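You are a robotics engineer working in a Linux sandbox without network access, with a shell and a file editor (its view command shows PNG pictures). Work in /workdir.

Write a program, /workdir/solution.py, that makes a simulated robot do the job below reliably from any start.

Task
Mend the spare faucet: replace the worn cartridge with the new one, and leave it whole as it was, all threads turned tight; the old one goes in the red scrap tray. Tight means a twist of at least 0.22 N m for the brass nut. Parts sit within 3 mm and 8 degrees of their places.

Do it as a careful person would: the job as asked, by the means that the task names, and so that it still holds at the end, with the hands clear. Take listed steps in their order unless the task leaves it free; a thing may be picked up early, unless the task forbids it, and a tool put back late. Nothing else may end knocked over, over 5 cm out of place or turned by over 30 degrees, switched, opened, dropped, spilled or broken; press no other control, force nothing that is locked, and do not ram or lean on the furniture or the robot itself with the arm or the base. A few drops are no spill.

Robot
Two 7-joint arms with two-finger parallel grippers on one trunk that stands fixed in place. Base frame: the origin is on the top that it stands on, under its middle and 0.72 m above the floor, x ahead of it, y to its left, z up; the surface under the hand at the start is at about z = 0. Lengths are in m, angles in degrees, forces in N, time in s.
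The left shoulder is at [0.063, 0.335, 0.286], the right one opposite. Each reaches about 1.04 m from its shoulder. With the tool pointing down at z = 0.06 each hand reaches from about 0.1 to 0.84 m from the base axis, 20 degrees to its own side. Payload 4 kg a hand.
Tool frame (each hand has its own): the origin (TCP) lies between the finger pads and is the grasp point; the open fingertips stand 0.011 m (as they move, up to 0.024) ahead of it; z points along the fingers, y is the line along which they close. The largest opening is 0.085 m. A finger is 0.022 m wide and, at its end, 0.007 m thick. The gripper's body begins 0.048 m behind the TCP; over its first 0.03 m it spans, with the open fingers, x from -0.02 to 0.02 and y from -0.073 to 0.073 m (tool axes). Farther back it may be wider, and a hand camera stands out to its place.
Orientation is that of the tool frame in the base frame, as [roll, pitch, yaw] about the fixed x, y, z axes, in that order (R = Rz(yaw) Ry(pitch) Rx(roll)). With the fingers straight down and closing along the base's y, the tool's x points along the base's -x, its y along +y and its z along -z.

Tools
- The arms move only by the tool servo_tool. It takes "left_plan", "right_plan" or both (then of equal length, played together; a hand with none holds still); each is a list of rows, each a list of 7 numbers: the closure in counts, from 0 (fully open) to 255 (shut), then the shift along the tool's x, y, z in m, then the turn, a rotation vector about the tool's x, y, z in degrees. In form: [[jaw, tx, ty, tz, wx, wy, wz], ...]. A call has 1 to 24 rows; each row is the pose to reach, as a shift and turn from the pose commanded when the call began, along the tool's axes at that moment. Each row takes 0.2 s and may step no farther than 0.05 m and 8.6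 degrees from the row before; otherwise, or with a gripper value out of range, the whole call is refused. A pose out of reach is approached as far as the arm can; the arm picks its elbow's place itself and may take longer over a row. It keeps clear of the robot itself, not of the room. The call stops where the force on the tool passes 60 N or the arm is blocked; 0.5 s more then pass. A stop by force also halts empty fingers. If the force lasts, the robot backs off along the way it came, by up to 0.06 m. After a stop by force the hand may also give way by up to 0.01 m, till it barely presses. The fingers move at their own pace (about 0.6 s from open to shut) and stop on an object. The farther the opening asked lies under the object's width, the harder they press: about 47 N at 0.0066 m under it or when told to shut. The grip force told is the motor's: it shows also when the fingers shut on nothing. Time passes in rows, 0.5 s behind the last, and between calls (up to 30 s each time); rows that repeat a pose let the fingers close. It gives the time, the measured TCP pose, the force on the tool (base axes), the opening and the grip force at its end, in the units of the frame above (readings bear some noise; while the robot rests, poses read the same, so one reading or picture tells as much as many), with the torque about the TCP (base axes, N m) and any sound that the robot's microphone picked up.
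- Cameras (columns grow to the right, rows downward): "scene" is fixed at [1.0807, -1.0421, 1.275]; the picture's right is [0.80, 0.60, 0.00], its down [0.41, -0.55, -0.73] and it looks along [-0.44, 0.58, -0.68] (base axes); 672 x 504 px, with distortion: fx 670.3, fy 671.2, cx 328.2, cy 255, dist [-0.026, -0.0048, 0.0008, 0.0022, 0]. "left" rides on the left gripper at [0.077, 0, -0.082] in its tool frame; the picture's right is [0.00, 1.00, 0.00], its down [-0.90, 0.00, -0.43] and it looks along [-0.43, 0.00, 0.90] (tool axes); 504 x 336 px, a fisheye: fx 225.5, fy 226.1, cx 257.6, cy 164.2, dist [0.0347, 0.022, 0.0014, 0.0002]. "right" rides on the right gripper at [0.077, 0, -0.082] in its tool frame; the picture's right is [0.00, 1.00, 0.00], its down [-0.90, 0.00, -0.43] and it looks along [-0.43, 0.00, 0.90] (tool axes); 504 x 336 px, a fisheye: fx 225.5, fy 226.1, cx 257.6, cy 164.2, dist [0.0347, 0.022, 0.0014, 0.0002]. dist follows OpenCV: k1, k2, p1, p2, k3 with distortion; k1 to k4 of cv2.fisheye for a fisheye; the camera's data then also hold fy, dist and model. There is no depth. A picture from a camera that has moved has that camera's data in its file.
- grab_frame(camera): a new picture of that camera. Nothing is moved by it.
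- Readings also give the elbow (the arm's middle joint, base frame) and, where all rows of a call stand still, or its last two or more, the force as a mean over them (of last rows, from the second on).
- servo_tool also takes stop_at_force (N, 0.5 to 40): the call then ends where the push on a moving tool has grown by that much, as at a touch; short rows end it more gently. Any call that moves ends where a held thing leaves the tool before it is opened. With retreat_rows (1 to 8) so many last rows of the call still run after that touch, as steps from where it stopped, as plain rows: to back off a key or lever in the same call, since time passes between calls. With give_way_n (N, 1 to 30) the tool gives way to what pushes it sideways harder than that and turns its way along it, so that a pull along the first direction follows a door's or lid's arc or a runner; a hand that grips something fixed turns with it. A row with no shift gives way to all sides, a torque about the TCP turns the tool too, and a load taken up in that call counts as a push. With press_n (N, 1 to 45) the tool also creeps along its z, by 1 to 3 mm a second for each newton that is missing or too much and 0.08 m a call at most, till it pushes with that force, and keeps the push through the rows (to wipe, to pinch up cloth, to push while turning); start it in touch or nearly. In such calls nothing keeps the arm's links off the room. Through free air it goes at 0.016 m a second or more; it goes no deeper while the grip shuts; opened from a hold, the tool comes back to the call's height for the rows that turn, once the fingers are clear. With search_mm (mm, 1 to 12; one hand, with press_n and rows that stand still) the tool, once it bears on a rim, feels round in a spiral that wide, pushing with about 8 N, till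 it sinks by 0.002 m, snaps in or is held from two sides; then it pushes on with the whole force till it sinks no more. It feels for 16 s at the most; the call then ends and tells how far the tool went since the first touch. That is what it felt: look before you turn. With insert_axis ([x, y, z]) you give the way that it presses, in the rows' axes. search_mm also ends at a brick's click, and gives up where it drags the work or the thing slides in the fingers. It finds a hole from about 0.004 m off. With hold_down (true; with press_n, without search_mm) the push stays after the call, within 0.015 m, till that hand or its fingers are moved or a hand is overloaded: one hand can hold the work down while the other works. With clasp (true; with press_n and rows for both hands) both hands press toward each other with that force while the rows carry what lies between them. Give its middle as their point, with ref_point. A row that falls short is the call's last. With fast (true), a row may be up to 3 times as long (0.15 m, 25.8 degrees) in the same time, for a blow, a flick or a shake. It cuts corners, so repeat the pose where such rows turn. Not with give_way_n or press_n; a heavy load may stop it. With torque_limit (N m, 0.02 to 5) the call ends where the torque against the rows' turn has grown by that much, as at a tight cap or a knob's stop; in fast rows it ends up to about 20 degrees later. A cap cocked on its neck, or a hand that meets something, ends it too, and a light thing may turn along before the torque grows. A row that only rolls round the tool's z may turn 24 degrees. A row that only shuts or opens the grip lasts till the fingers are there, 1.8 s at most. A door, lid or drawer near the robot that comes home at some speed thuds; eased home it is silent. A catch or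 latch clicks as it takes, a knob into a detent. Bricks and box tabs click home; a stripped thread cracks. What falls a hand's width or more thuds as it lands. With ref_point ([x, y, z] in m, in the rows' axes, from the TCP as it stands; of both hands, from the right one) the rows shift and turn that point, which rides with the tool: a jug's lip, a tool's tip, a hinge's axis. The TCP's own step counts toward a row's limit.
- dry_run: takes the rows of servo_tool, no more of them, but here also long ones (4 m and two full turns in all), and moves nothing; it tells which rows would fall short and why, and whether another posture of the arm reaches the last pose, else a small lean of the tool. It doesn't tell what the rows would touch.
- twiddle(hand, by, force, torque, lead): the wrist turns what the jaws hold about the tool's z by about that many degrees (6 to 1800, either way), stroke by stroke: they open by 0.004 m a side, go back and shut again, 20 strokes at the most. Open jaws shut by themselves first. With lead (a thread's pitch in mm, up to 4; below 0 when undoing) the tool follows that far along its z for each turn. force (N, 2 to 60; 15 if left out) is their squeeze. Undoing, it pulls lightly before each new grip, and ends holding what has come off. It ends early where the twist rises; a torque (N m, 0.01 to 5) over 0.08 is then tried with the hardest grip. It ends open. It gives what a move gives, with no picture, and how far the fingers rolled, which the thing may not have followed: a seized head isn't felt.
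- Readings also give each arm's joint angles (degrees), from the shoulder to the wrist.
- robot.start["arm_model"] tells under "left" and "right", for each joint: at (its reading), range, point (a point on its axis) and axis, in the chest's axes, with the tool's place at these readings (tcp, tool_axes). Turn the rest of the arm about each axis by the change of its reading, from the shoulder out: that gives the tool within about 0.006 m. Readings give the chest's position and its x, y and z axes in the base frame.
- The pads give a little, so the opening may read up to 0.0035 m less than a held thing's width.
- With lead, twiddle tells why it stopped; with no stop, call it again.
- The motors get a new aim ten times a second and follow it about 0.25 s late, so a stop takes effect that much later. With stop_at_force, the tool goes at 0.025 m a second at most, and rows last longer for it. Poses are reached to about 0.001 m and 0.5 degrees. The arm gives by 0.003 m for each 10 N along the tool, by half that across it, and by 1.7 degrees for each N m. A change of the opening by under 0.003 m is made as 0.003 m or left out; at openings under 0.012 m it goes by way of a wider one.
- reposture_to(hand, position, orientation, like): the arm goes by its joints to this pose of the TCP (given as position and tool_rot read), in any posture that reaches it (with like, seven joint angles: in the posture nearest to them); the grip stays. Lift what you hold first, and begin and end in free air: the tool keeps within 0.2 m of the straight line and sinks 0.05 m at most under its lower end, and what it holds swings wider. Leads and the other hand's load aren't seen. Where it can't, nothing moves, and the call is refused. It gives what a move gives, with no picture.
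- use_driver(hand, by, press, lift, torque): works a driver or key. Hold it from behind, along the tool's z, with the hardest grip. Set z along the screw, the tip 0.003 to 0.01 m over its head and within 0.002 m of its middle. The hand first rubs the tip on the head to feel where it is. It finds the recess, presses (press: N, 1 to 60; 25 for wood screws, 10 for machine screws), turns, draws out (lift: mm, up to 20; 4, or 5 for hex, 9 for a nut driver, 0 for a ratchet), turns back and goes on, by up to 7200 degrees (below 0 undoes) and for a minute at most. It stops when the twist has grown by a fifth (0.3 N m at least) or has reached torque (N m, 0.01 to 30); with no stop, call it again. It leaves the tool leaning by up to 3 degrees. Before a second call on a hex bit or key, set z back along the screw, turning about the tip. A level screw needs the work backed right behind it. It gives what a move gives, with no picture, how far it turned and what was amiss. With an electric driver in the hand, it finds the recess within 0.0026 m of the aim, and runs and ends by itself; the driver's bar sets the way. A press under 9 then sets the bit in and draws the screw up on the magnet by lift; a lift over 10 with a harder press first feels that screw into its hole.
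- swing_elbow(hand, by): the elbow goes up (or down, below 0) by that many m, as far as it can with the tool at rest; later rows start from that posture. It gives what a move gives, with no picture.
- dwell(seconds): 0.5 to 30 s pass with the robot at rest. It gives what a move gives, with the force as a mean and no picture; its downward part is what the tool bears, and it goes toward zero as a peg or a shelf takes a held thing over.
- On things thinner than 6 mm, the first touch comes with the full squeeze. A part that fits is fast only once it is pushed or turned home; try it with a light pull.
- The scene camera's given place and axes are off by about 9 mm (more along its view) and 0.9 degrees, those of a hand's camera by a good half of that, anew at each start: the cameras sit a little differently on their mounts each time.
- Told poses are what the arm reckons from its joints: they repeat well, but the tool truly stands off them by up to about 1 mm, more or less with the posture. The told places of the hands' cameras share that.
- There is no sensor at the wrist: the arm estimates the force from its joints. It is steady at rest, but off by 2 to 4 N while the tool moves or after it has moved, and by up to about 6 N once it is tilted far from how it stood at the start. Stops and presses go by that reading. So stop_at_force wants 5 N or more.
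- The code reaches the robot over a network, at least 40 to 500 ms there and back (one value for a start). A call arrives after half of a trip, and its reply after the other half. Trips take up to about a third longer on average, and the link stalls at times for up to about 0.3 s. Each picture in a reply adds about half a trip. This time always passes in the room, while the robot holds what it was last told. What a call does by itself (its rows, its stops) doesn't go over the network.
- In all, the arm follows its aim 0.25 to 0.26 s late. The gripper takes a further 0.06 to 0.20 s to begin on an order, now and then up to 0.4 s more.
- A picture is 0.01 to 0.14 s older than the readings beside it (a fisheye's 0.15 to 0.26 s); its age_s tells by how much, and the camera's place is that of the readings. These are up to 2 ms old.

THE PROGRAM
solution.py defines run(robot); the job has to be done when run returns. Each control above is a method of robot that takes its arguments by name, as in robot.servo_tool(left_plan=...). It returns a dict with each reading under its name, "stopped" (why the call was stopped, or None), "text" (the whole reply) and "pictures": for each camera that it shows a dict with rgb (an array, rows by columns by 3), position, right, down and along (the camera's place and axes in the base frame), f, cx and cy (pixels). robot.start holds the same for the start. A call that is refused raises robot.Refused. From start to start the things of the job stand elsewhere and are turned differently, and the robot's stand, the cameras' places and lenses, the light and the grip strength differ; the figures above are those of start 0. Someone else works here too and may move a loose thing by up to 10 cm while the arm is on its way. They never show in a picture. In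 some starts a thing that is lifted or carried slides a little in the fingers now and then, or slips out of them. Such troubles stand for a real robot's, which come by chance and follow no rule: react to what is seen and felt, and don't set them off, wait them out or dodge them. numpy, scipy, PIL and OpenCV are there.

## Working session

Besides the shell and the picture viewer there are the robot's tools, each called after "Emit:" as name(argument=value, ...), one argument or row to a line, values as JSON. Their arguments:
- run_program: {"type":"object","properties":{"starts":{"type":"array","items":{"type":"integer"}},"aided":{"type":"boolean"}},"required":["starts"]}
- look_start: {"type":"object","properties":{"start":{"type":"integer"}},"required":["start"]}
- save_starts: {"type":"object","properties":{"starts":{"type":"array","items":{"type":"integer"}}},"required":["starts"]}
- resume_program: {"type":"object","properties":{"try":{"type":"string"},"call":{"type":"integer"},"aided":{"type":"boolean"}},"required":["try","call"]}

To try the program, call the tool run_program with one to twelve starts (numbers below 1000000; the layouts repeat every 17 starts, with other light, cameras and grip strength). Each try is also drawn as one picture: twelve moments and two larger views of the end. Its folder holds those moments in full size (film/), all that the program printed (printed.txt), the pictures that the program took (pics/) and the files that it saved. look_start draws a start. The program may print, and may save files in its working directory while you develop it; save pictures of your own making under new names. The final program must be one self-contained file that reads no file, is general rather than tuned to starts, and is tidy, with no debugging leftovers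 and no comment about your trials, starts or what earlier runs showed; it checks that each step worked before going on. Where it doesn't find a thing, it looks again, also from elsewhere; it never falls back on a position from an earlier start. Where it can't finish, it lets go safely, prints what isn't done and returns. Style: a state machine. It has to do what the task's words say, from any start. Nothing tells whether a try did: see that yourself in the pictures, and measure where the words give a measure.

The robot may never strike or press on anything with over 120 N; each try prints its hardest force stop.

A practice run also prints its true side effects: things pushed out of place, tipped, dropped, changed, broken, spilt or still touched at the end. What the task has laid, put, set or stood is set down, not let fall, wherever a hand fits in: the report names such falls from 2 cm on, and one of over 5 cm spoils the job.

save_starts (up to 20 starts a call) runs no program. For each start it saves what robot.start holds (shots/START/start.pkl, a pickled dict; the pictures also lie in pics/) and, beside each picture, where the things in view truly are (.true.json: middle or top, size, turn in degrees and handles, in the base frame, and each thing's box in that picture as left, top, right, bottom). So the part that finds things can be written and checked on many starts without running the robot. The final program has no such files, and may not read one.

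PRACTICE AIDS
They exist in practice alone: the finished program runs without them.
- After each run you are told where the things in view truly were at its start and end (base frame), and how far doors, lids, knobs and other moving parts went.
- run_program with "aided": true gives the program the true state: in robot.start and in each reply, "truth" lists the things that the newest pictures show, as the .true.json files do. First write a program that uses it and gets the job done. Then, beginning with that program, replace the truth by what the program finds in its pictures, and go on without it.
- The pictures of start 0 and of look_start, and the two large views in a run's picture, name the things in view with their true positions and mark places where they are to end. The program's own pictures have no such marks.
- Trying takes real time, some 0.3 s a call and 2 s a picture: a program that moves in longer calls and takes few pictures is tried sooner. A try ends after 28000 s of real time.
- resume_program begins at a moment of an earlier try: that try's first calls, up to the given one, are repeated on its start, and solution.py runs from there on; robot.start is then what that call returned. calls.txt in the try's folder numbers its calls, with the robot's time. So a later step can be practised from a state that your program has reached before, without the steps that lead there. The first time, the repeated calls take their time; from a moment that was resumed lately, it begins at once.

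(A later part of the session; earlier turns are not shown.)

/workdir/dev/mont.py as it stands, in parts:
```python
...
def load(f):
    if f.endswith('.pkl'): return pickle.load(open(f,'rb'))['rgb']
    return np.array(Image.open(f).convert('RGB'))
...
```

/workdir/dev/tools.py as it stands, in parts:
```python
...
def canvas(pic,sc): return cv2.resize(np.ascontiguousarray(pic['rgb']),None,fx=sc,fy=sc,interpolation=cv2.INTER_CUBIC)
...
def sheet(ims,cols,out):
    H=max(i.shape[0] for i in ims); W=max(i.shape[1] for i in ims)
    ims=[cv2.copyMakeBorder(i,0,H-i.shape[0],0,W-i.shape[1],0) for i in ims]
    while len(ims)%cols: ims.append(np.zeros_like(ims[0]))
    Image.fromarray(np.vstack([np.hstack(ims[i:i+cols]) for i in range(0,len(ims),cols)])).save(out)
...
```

```bash
cd /workdir; ls; ls dev dev/src; cat dev/build.sh; cat dev/src/00_head.py dev/src/10_geometry.py dev/src/20_things.py
```

```text
__pycache__
dev
pics
runs
shots
solution.py
start0
dev:
base.py
build.sh
exp_collect.py
exp_repo.py
kin.py
mont.py
src
tools.py

dev/src:
00_head.py
10_geometry.py
20_things.py
50_arm.py
60_room.py
#!/bin/bash
# usage: dev/build.sh [extra files]   -> solution.py
cd /workdir; cat dev/src/*.py "$@" > solution.py; python3 -m py_compile solution.py
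"""Replace the cartridge of the spare faucet.

One arm works from above while the other holds the faucet's board down.
The program is a state machine; see Job.
"""
from dataclasses import dataclass
from itertools import islice, product

import cv2
import numpy as np
from scipy.spatial import ConvexHull
from scipy.spatial.transform import Rotation


class Trouble(Exception):
    """A step did not work out."""


class Refusal(Trouble):
    """The robot turned a call down and did not move."""


# ---------------------------------------------------------------- geometry

UP = np.array([0.0, 0.0, 1.0])


def wrap(angle, period=360.0):
    return (angle + period / 2) % period - period / 2


def heading(vector):
    return float(np.degrees(np.arctan2(vector[1], vector[0])))


def direction(azimuth):
    a = np.radians(azimuth)
    return np.array([np.cos(a), np.sin(a), 0.0])


def flat_distance(a, b):
    return float(np.hypot(a[0] - b[0], a[1] - b[1]))


def frame(shift=(0, 0, 0), turn=(0, 0, 0)):
    """The 4 x 4 transform of a shift and a rotation vector in degrees."""
    T = np.eye(4)
    T[:3, :3] = cv2.Rodrigues(np.radians(np.asarray(turn, float)))[0]
    T[:3, 3] = shift
    return T


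def standing(x, y, z=0.0, yaw=0.0):
    return frame((x, y, z), (0, 0, yaw))


def inverse(T):
    result = np.eye(4)
    result[:3, :3] = T[:3, :3].T
    result[:3, 3] = -T[:3, :3].T @ T[:3, 3]
    return result


def apply(T, points):
    return np.asarray(points) @ T[:3, :3].T + T[:3, 3]


def place_of(T):
    return T[:3, 3].copy()


def yaw_of(T):
    return heading(T[:2, 0])


def turn_of(T):
    return Rotation.from_matrix(T[:3, :3]).as_rotvec(degrees=True)


def raised(T, height):
    return frame((0, 0, height)) @ T


def pointing_down(place, azimuth, lean=(0, 0, 0)):
    """A tool pose with the fingers down and the camera on the side of the azimuth."""
    return frame(place, lean) @ frame(turn=(0, 0, azimuth)) @ np.diag([1.0, -1.0, -1.0, 1.0])


# ---------------------------------------------------------------- the things
# Each has its origin under its middle (faucet and handle: under the column's axis).
# Spout, lever and the leaflet's face point along -y; the cartridge's key points along +x.

BOARD_TOP = 0.034
LEAFLET_SHEET = frame((0, -0.0965, 0), (60, 0, 0))


def block(centre, size, placed=np.eye(4)):
    """An obstacle: a box as (pose, half sizes, rounding)."""
    return placed @ frame(centre), np.array(size) / 2, 0.0


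def rod(start, end, radius):
    """An obstacle: a rod with round ends, in the same form as a block."""
    axis = np.subtract(end, start, dtype=float)
    T = frame(np.add(start, end) / 2)
    T[:3, :3] = Rotation.align_vectors([axis], [UP])[0].as_matrix()
    return T, np.array([0, 0, np.linalg.norm(axis) / 2]), radius


BULK = {
    "faucet": [block((0, -0.04, BOARD_TOP / 2), (0.16, 0.2, BOARD_TOP)), rod((0, 0, 0.02), (0, 0, 0.146), 0.026),
               rod((0, 0, 0.075), (0, -0.115, 0.1), 0.015)],
    "handle": [block((0, 0, 0.017), (0.04, 0.04, 0.034)), block((0, -0.05, 0.027), (0.02, 0.085, 0.016))],
    "dome": [block((0, 0, 0.011), (0.046, 0.046, 0.022))],
    "nut": [block((0, 0, 0.011), (0.038, 0.038, 0.022))],
    "new cartridge": [rod((0, 0, 0.018), (0, 0, 0.064), 0.018)],
    "worn cartridge": [rod((0, 0, 0.018), (0, 0, 0.064), 0.018)],
    "white tray": [block((0, 0, 0.006), (0.1, 0.1, 0.012))],
    "red tray": [block((0, 0, 0.0175), (0.15, 0.12, 0.035))],
    "leaflet": [block((0, 0.153, -0.004), (0.43, 0.31, 0.016), LEAFLET_SHEET), block((0, 0.04, 0.06), (0.42, 0.12, 0.12))],
}
```

```bash
cd /workdir; cat dev/src/50_arm.py dev/src/60_room.py
```

```text
# ---------------------------------------------------------------- the arms

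UPPER_ARM, FOREARM, HAND = 0.4208, 0.3143, 0.3095
JOINT_SIGNS = {"left": np.array([-1, 1, 1, 1, 1, 1, 1]), "right": np.array([1, 1, -1, 1, -1, 1, -1])}
JOINT_MARGIN = np.array([6, 6, 6, 2.5, 6, 3, 8])
STRAIGHTEST_ELBOW = 12.0
FLANGE = np.diag([-1.0, -1.0, 1.0])
WIDEST = 0.085
MOST_ROWS = 24


def about_z(angle):
    c, s = np.cos(np.radians(angle)), np.sin(np.radians(angle))
    return np.array([[c, -s, 0], [s, c, 0], [0, 0, 1]])


def about_y(angle):
    c, s = np.cos(np.radians(angle)), np.sin(np.radians(angle))
    return np.array([[c, 0, s], [0, 1, 0], [-s, 0, c]])


def beads(start, end, radius, count):
    """Spheres (x, y, z, radius) along a line."""
    return np.c_[np.linspace(start, end, count), np.full(count, radius)]


def moved_spheres(T, spheres):
    return np.c_[apply(T, spheres[:, :3]), spheres[:, 3]]


def fingertip_reach(opening):
    return 0.0225 - 0.0115 * (opening / WIDEST) ** 3


def hand_spheres(opening):
    """Spheres that cover the hand and its camera, in the tool frame."""
    half, tip = opening / 2, fingertip_reach(opening)
    spheres = [(0, 0, -0.07, 0.03), (0, 0, -0.11, 0.042), (-0.047, 0, -0.088, 0.028),
               (0.084, 0, -0.09, 0.02), (0.055, 0, -0.107, 0.014)]
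    spheres += [(0, 0, z, 0.046) for z in (-0.15, -0.19, -0.23, -0.27)]
    for side in (1, -1):
        spheres += [(0, side * (half + 0.002), tip - 0.011, 0.012), (0, side * (half + 0.004), tip - 0.03, 0.014),
                    (0, side * (half + 0.012), tip - 0.048, 0.019), (0, side * (0.036 + half / 2), -0.068, 0.021),
                    (0.062, side * 0.026, -0.152, 0.024)]
    return np.array(spheres)


class Link:
    """Calls the robot and keeps its latest readings."""

    def __init__(self, robot):
        self.robot = robot
        self.reading = dict(robot.start)

    def call(self, tool, **arguments):
        try:
            reply = getattr(self.robot, tool)(**arguments)
        except self.robot.Refused as refusal:
            raise Refusal(f"{tool} was refused: {refusal}") from None
        self.reading.update(reply)
        return reply


class Arm:
    """Readings, kinematics and calls of one arm."""

    def __init__(self, link, side):
        self.link, self.side = link, side
        model = link.reading["arm_model"][side]
        self.shoulder = np.array([*model["point"][0][:2], model["point"][1][2]]) + link.reading["chest position"]
        self.outward = np.sign(self.shoulder[1])
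        self.lowest = np.array(model["range"])[:, 0] + JOINT_MARGIN
        self.highest = np.array(model["range"])[:, 1] - JOINT_MARGIN
        self.lowest[3] = STRAIGHTEST_ELBOW
        self.opening = WIDEST
        self.load = np.empty((0, 4))
        self.mount = np.eye(4)

    def read(self, name):
        return self.link.reading[f"{self.side}_{name}"]

    @property
    def pose(self):
        T = frame(self.read("position"))
        T[:3, :3] = Rotation.from_euler("xyz", self.read("tool_rot"), degrees=True).as_matrix()
        return T

    @property
    def height(self):
        return self.read("position")[2]

    @property
    def width(self):
        return self.read("grip_width")

    @property
    def joints(self):
        return np.array(self.read("joint angles")) * JOINT_SIGNS[self.side]

    def forward(self, joints):
        """The elbow, the wrist and the tool pose at these joint angles."""
        upper = about_z(joints[0]) @ about_y(joints[1])
        fore = upper @ about_z(joints[2]) @ about_y(joints[3])
        hand = fore @ about_z(joints[4]) @ about_y(joints[5]) @ about_z(joints[6])
        elbow = self.shoulder + UPPER_ARM * upper[:, 2]
        wrist = elbow + FOREARM * fore[:, 2]
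        tool = np.eye(4)
        tool[:3, :3], tool[:3, 3] = hand @ FLANGE, wrist + HAND * hand[:, 2]
        return elbow, wrist, tool

    def posture(self, tool):
        """Joint angles that reach a pose with the elbow at its highest, or None."""
        reach = tool[:3, 3] - HAND * tool[:3, 2] - self.shoulder
        length = np.linalg.norm(reach)
        cosine = (length ** 2 - UPPER_ARM ** 2 - FOREARM ** 2) / (2 * UPPER_ARM * FOREARM)
        if abs(cosine) > 1:
            return None
        bend = np.arccos(cosine)
        pitch = np.arccos(reach[2] / length) - np.arctan2(FOREARM * np.sin(bend), UPPER_ARM + FOREARM * cosine)
        M = (about_z(heading(reach)) @ about_y(np.degrees(pitch + bend))).T @ tool[:3, :3] @ FLANGE
        joints = np.degrees([np.radians(heading(reach)), pitch, 0, bend, np.arctan2(M[1, 2], M[0, 2]),
                             np.arccos(np.clip(M[2, 2], -1, 1)), np.arctan2(M[2, 1], -M[2, 0])])
        return joints if np.all(joints >= self.lowest) and np.all(joints <= self.highest) else None

    def within_reach(self, pose):
        """The pose, shifted toward the shoulder or away from it as far as the arm needs; None if that is no help."""
        away = pose[:3, 3] - self.shoulder
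        way = direction(heading(away)) * np.sign(0.42 - np.hypot(*away[:2]))
        shifted = (frame(way * distance) @ pose for distance in np.arange(0, 0.2, 0.01))
        return next((T for T in shifted if self.posture(T) is not None), None)

    def spheres(self, joints, opening=None, load=None):
        """Spheres that cover the arm beyond its shoulder, the hand and the load."""
        elbow, wrist, tool = self.forward(joints)
        hand = np.r_[hand_spheres(self.opening if opening is None else opening), self.load if load is None else load]
        return np.r_[beads(self.shoulder, elbow, 0.058, 8)[3:], [[*elbow, 0.07]], beads(elbow, wrist, 0.05, 7)[1:],
                     [[*wrist, 0.06]], moved_spheres(tool, hand)]

    def reposture(self, pose):
        """Go to a pose with all joints turning evenly, ending with the elbow up."""
        angles = Rotation.from_matrix(pose[:3, :3]).as_euler("xyz", degrees=True)
        like = self.posture(pose) * JOINT_SIGNS[self.side]
        self.unhindered(self.link.call("reposture_to", hand=self.side, position=pose[:3, 3].tolist(),
                                       orientation=angles.tolist(), like=like.tolist()))

    def unhindered(self, reply):
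        if reply["stopped"]:
            raise Trouble(f"the {self.side} arm was stopped: {reply['stopped']}")

    def servo(self, rows, **options):
        """Play rows of (opening, pose in the frame of the tool as it stands)."""
        self.opening = rows[-1][0]
        plan = [[round(255 * (1 - opening / WIDEST)), *map(float, T[:3, 3]), *map(float, turn_of(T))]
                for opening, T in rows]
        return self.link.call("servo_tool", **{f"{self.side}_plan": plan}, **options)

    def glide(self, goal, step=0.025):
        """Go to a pose near by on a straight line, beginning and ending softly."""
        way = inverse(self.pose) @ goal
        count = max(np.linalg.norm(way[:3, 3]) / step, np.linalg.norm(turn_of(way)) / 8.0, 1)
        speeds = np.convolve(np.ones(min(int(np.ceil(count)), MOST_ROWS - 3)), (0.35, 0.35, 0.2, 0.1))
        shares = np.cumsum(speeds) / speeds.sum()
        self.unhindered(self.servo([(self.opening, frame(way[:3, 3] * s, turn_of(way) * s)) for s in shares]))

    def settle(self, goal):
        """Go to a pose near by and take out what is left over."""
        for _ in range(4):
            miss = inverse(self.pose) @ goal
            if np.linalg.norm(miss[:3, 3]) < 0.0007 and np.linalg.norm(turn_of(miss)) < 0.45:
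                return
            self.glide(goal, 0.01)

    def set_jaws(self, opening):
        self.servo([(opening, np.eye(4))] * 2)

    def lift(self, height, step=0.003, **options):
        """Move straight up (down below 0) from the pose last commanded."""
        count = int(np.clip(np.ceil(abs(height) / step), 1, MOST_ROWS))
        way = self.pose[2, :3] * height
        return self.servo([(self.opening, frame(way * (i + 1) / count)) for i in range(count)], **options)

    def roll(self, angle, step=12.0, advance=0.0, **options):
        """Turn about the fingers' axis; a positive angle screws in."""
        count = int(np.ceil(abs(angle) / step))
        shares = np.arange(1, count + 1) / count
        return self.servo([(self.opening, frame((0, 0, advance * s), (0, 0, angle * s))) for s in shares], **options)


# ---------------------------------------------------------------- routes

CLEARANCE = 0.02
LEAST_CLEARANCE = 0.004
JOINT_SWEEP = np.array([0.5, 0.5, 0.3, 0.4, 0.15, 0.25, 0.1])
TRAVEL_HEIGHTS = (0.22, 0.27, 0.32, 0.38, 0.45)


class Room:
    """What stands in the way of the arms, and routes around it."""

    def __init__(self, arms):
        self.arms = arms
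        self.things = {}
        self.fixed = [block((0, 0, -0.5), (4, 4, 1)),
                      rod((0, 0, 0), (0, 0, 0.05), 0.05), block((-0.01, 0, 0.1), (0.15, 0.08, 0.04)),
                      rod((0, 0, 0.1), (-0.13, 0, 0.7), 0.025), rod((-0.13, 0, 0.7), (-0.11, 0, 0.88), 0.05)]
        self.fixed += [rod((*arm.shoulder[:2], 0), arm.shoulder, 0.058) for arm in arms]

    def blocks(self, ignore=()):
        placed = [(pose @ T, half, radius) for name, pose in self.things.items() if name not in ignore
                  for T, half, radius in BULK[name]]
        return self.fixed + placed

    def other_spheres(self, arm):
        other, = [each for each in self.arms if each is not arm]
        return other.spheres(other.joints)

    def gaps(self, spheres, others, ignore=()):
        """For sets of spheres (sets, spheres, 4), the gap of each set to each obstacle."""
        centres, radii = spheres[..., :3], spheres[..., 3]
        columns = []
        for T, half, radius in self.blocks(ignore):
            beyond = np.abs((centres - T[:3, 3]) @ T[:3, :3]) - half
            distance = np.linalg.norm(np.maximum(beyond, 0), axis=-1) + np.minimum(beyond.max(axis=-1), 0)
            columns.append((distance - radius - radii).min(axis=1))
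        apart = np.linalg.norm(centres[:, :, None] - others[:, :3], axis=-1) - radii[..., None] - others[:, 3]
        return np.c_[np.transpose(columns), apart.min(axis=(1, 2))]

    def gap_at(self, arm, pose, ignore=(), opening=None, load=None, others=None):
        """The smallest gap that the arm would have above the table at a pose; -1 where it is out of reach."""
        joints = arm.posture(pose)
        if joints is None:
            return -1.0
        others = self.other_spheres(arm) if others is None else others
        return self.gaps(arm.spheres(joints, opening, load)[None], others, ignore)[0, 1:].min()

    def is_free(self, arm, postures, others, ignore=()):
        """Whether the arm keeps its distance from posture to posture, or at least that of the two ends."""
        path = np.concatenate([np.linspace(a, b, 2 + int(np.abs((b - a) * JOINT_SWEEP).max()))
                               for a, b in zip(postures, postures[1:])])
        gaps = self.gaps(np.array([arm.spheres(joints) for joints in path]), others, ignore)
        needed = np.minimum(CLEARANCE, np.minimum(gaps[0], np.maximum(gaps[-1], LEAST_CLEARANCE))) - 0.003
        return bool(np.all(gaps >= needed))

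    def routes(self, arm, goal, ignore=(), start=None, others=None):
        """Free ways up, over and down to a goal, the most direct first; each is a list of poses to stop at."""
        others = self.other_spheres(arm) if others is None else others
        joints = arm.joints if start is None else arm.posture(start)
        if joints is None or arm.posture(goal) is None:
            return
        for vias in self.detours(arm, arm.pose if start is None else start, goal):
            if all(T is not None for T in vias):
                stops = vias + [goal]
                if self.is_free(arm, [joints] + [arm.posture(T) for T in stops], others, ignore):
                    yield stops

    @staticmethod
    def detours(arm, start, goal):
        span = flat_distance(start[:3, 3], goal[:3, 3])
        if span < 0.06:
            yield []
        ways = product(TRAVEL_HEIGHTS, (None, 0.0, 0.1, -0.1, 0.2, -0.2) if span > 0.1 else (None,))
        for z, bow in sorted(ways, key=lambda way: way[0] + (0 if way[1] is None else 0.02 + abs(way[1]))):
            ends = [arm.within_reach(raised(T, z - T[2, 3])) if z > T[2, 3] + 0.01 else T for T in (start, goal)]
            if any(T is None for T in ends):
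                continue
            rise, descent = [[] if end is T else [end] for end, T in zip(ends, (start, goal))]
            if bow is None:
                yield rise + descent
                continue
            middle = (place_of(ends[0]) + place_of(ends[1])) / 2
            middle += bow * direction(heading(goal[:3, 3] - start[:3, 3]) + 90)
            for like in ends:
                yield rise + [arm.within_reach(frame(middle - place_of(like)) @ like)] + descent

    def travel(self, arm, goal, ignore=()):
        """Take the arm to a goal; where the robot turns a way down, try the next."""
        for attempt in range(4):
            stops = next(islice(self.routes(arm, goal, ignore), attempt, None), None)
            if stops is None:
                break
            try:
                for pose in stops:
                    arm.reposture(pose)
                return
            except Refusal:
                continue
        raise Trouble(f"the {arm.side} arm has no free way")
```

```bash
cd /workdir; cat dev/exp_collect.py; cat dev/tools.py; cat dev/mont.py; ls runs; du -sh runs
```

```text
import pickle
NAMES={'faucet leaflet':'leaflet','new cartridge':'new cartridge'}
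class Rec(Link):
    def __init__(s,robot):
        super().__init__(robot); s.truth={}; s.recs=[]; s.note(robot.start)
        for c in robot.start['pictures']: s.keep(c,'start')
    def note(s,rep):
        for t in rep.get('truth') or []: s.truth[t['name']]=t
    def call(s,tool,**a):
        rep=super().call(tool,**a); s.note(rep); return rep
    def keep(s,c,tag):
        s.recs.append(dict(tag=tag,camera=c,picture=s.reading['pictures'][c],reading={k:v for k,v in s.reading.items() if k not in('pictures','truth')},truth=dict(s.truth)))
    def snap(s,c,tag):
        s.call('grab_frame',camera=c); s.keep(c,tag)
def run(robot):
    link=Rec(robot); arms=[Arm(link,s) for s in ('left','right')]; room=Room(arms)
    try:
        for arm in arms:
            for az in (90,0,-90):
                arm.reposture(pointing_down((0.47,arm.shoulder[1],0.43),az*arm.outward))
                link.snap(arm.side,'survey')
        link.snap('scene','survey')
        tr=link.truth
        for k,n in NAMES.items():
            t=tr[k]; room.things[n]=standing(*t['centre'][:2],t['foot_top_z'][0],t['yaw'])
        t=tr['spare faucet body']; F=standing(*t['centre'][:2],0,t['yaw'])@frame((0,0.04,0)); room.things['faucet']=F; room.things['handle']=raised(F,0.156)
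        C=room.things['new cartridge']; room.things['white tray']=raised(C,-0.004); t=tr['fct scrap']; room.things['red tray']=standing(*t['top'][:2],0,t['yaw'])
        w=min(arms,key=lambda a:max(flat_distance(a.shoulder,F[:3,3]),flat_distance(a.shoulder,C[:3,3]))); o=[a for a in arms if a is not w][0]
        room.travel(o,pointing_down(o.shoulder+0.4*direction(30*o.outward)+(0,0,0.17),-35*o.outward))
        for tag,P,z,rels in (('faucet',F,0.25,(-135,-45,45,135)),('cart',C,0.15,(120,0,-120)),('tray',room.things['red tray'],0.16,(0,))):
            for rel in rels:
                T=w.within_reach(pointing_down(P[:3,3]*(1,1,0)+(0,0,z),heading(P[:3,3]-w.shoulder)+rel))
                g=room.gap_at(w,T); r=next(room.routes(w,T),None) if g>0.01 else None
                if r is None: print(tag,rel,'no route, gap %.3f'%g); continue
                room.travel(w,T); m=inverse(w.pose)@T; e=w.forward(w.joints)[2][:3,3]-w.pose[:3,3]
                print(tag,rel,'gap %.3f n %d'%(g,len(r)),'miss',(m[:3,3]*1000).round(1),'fk',(e*1000).round(0),'q',w.joints.round(0))
                link.snap(w.side,tag)
        w.lift(0.05,0.02)
    finally:
        pickle.dump(link.recs,open('recs.pkl','wb'))
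import pickle,glob,json,numpy as np,cv2
from PIL import Image
from scipy.spatial.transform import Rotation
def cam(pic):
    T=np.eye(4); T[:3,:3]=np.c_[pic['right'],pic['down'],pic['along']]; T[:3,3]=pic['position']; return T
def proj(pic,P,T=None):
    T=cam(pic) if T is None else T
    c=(np.asarray(P,float)-T[:3,3])@T[:3,:3]; k=pic['dist']
    if pic['model']=='fisheye':
        r=np.hypot(c[...,0],c[...,1])+1e-12; th=np.arctan2(r,c[...,2]); t2=th*th
        s=th*(1+t2*(k[0]+t2*(k[1]+t2*(k[2]+t2*k[3]))))/r; x,y=c[...,0]*s,c[...,1]*s
    else:
        x,y=c[...,0]/c[...,2],c[...,1]/c[...,2]; r2=x*x+y*y; s=1+r2*(k[0]+r2*k[1])
        x,y=x*s+2*k[2]*x*y+k[3]*(r2+2*x*x),y*s+k[2]*(r2+2*y*y)+2*k[3]*x*y
    return np.stack([pic['f']*x+pic['cx'],pic['fy']*y+pic['cy']],-1)
def canvas(pic,sc): return cv2.resize(np.ascontiguousarray(pic['rgb']),None,fx=sc,fy=sc,interpolation=cv2.INTER_CUBIC)
def px(uv,sc): return tuple(int(round((a+0.5)*sc-0.5)) for a in uv)
def spheres(im,pic,S,sc,col=(0,255,0)):
    for s in S:
        d=s[:3]-pic['position']; 
        if d@pic['along']<0.02: continue
        a=np.cross(d,[0.1,0.2,1]); a/=np.linalg.norm(a); b=np.cross(d,a); b/=np.linalg.norm(b)
        t=np.linspace(0,2*np.pi,24)[:,None]
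        uv=proj(pic,s[:3]+s[3]*(np.cos(t)*a+np.sin(t)*b))
        cv2.polylines(im,[np.array([px(u,sc) for u in uv])],True,col,1)
def lines(im,pic,P,sc,col=(0,255,0)):
    P=np.array(P,float); Q=np.concatenate([np.linspace(a,b,12) for a,b in zip(P[:-1],P[1:])])
    cv2.polylines(im,[np.array([px(u,sc) for u in proj(pic,Q)])],False,col,1)
def sheet(ims,cols,out):
    H=max(i.shape[0] for i in ims); W=max(i.shape[1] for i in ims)
    ims=[cv2.copyMakeBorder(i,0,H-i.shape[0],0,W-i.shape[1],0) for i in ims]
    while len(ims)%cols: ims.append(np.zeros_like(ims[0]))
    Image.fromarray(np.vstack([np.hstack(ims[i:i+cols]) for i in range(0,len(ims),cols)])).save(out)
def shot(s):
    d=pickle.load(open(f'/workdir/shots/{s}/start.pkl','rb')); tr={}
    for f in glob.glob(f'/workdir/shots/{s}/pics/*.true.json'):
        j=json.load(open(f))
        for t in (j if isinstance(j,list) else j['things']): tr[t['name']]=t
    return d,tr
import sys, pickle, numpy as np, cv2
from PIL import Image
def load(f):
    if f.endswith('.pkl'): return pickle.load(open(f,'rb'))['rgb']
    return np.array(Image.open(f).convert('RGB'))
out=sys.argv[1]; cols=int(sys.argv[2]); sc=float(sys.argv[3]); fs=sys.argv[4:]
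crop=None
if ',' in fs[0]: crop=[int(x) for x in fs[0].split(',')]; fs=fs[1:]
ims=[]
for f in fs:
    im=load(f)
    if crop: im=im[crop[1]:crop[3],crop[0]:crop[2]]
    im=cv2.resize(im,None,fx=sc,fy=sc,interpolation=cv2.INTER_CUBIC)
    cv2.putText(im,'/'.join(f.split('/')[-3:])[-38:],(3,12),0,0.42,(255,255,0),1)
    ims.append(im)
H=max(i.shape[0] for i in ims); W=max(i.shape[1] for i in ims)
ims=[cv2.copyMakeBorder(i,0,H-i.shape[0],0,W-i.shape[1],0) for i in ims]
while len(ims)%cols: ims.append(np.zeros_like(ims[0]))
Image.fromarray(np.vstack([np.hstack(ims[i:i+cols]) for i in range(0,len(ims),cols)])).save(out)
002_start0
003_start0
004_start0
005_start0
006_start0
007_start0
008_start0
009_start0
010_start0
011_start0
012_start0
013_start0
014_start0
015_start0
016_start0
017_start0
018_start0
020_start3
021_start3
023_start100
023_start101
023_start102
023_start103
023_start104
023_start105
023_start106
023_start107
023_start108
024_start3
025_start109
025_start110
025_start111
025_start112
025_start113
025_start114
025_start115
025_start116
530M	runs
```

```bash
cd /workdir; cat > /tmp/v.py <<'E'
import sys; sys.path.insert(0,'dev')
from tools import *
r=pickle.load(open('runs/025_start110/recs.pkl','rb'))
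print([(x['tag'],x['camera']) for x in r])
ims=[canvas(x['picture'],1) for x in r if x['tag'] in('faucet','cart','tray')]
sheet(ims,3,'/tmp/a.png')
ims=[canvas(x['picture'],1) for x in r if x['tag'] in('survey',) and x['camera']!='scene']
sheet(ims,3,'/tmp/b.png')
print(json.dumps(r[-1]['truth'],indent=0)[:3000].replace('\n',' '))
E
python3 /tmp/v.py
```

```text
[('start', 'scene'), ('start', 'right'), ('start', 'left'), ('survey', 'left'), ('survey', 'left'), ('survey', 'left'), ('survey', 'right'), ('survey', 'right'), ('survey', 'right'), ('survey', 'scene'), ('faucet', 'left'), ('faucet', 'left'), ('faucet', 'left'), ('faucet', 'left'), ('cart', 'left'), ('cart', 'left'), ('cart', 'left'), ('tray', 'left')]
{ "spare faucet body": { "name": "spare faucet body", "centre": [ 0.617, -0.032, 0.066 ], "size": [ 0.16, 0.2, 0.132 ], "yaw": 6.0, "tilt": 0, "foot_top_z": [ 0.0, 0.132 ] }, "new cartridge": { "name": "new cartridge", "centre": [ 0.204, -0.12, 0.045 ], "size": [ 0.037, 0.035, 0.082 ], "yaw": -2.0, "tilt": 0, "foot_top_z": [ 0.004, 0.086 ] }, "chrome dome": { "name": "chrome dome", "centre": [ 0.613, 0.008, 0.143 ], "size": [ 0.05, 0.05, 0.022 ], "yaw": 6.0, "tilt": 0, "foot_top_z": [ 0.132, 0.155 ] }, "chrome handle": { "name": "chrome handle", "centre": [ 0.617, -0.027, 0.173 ], "size": [ 0.042, 0.113, 0.035 ], "yaw": 6.0, "tilt": 0, "foot_top_z": [ 0.156, 0.19 ] }, "fct scrap": { "name": "fct scrap", "top": [ 0.338, -0.174, 0.004 ], "size": [ 0.144, 0.114 ], "yaw": -91.0 }, "faucet leaflet": { "name": "faucet leaflet", "centre": [ 0.484, 0.227, 0.133 ], "size": [ 0.42, 0.193, 0.265 ], "yaw": -3.0, "tilt": 0, "foot_top_z": [ 0.0, 0.265 ] }, "red scrap tray": { "name": "red scrap tray", "centre": [ 0.338, -0.174, 0.018 ], "size": [ 0.15, 0.12, 0.035 ], "yaw": -91.0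, "tilt": 0, "foot_top_z": [ 0.0, 0.035 ] }, "white spares tray": { "name": "white spares tray", "centre": [ 0.202, -0.12, 0.006 ], "size": [ 0.1, 0.1, 0.012 ], "yaw": -2.0, "tilt": 0, "foot_top_z": [ 0.0, 0.012 ] }, "first nail": { "name": "first nail", "centre": [ 0.529, 0.725, 0.231 ], "moves": "slides", "axis": [ 0.0, 0.0, -1.0 ], "now": 0.0, "shut_open": [ 0.0, 0.017 ] } }
```

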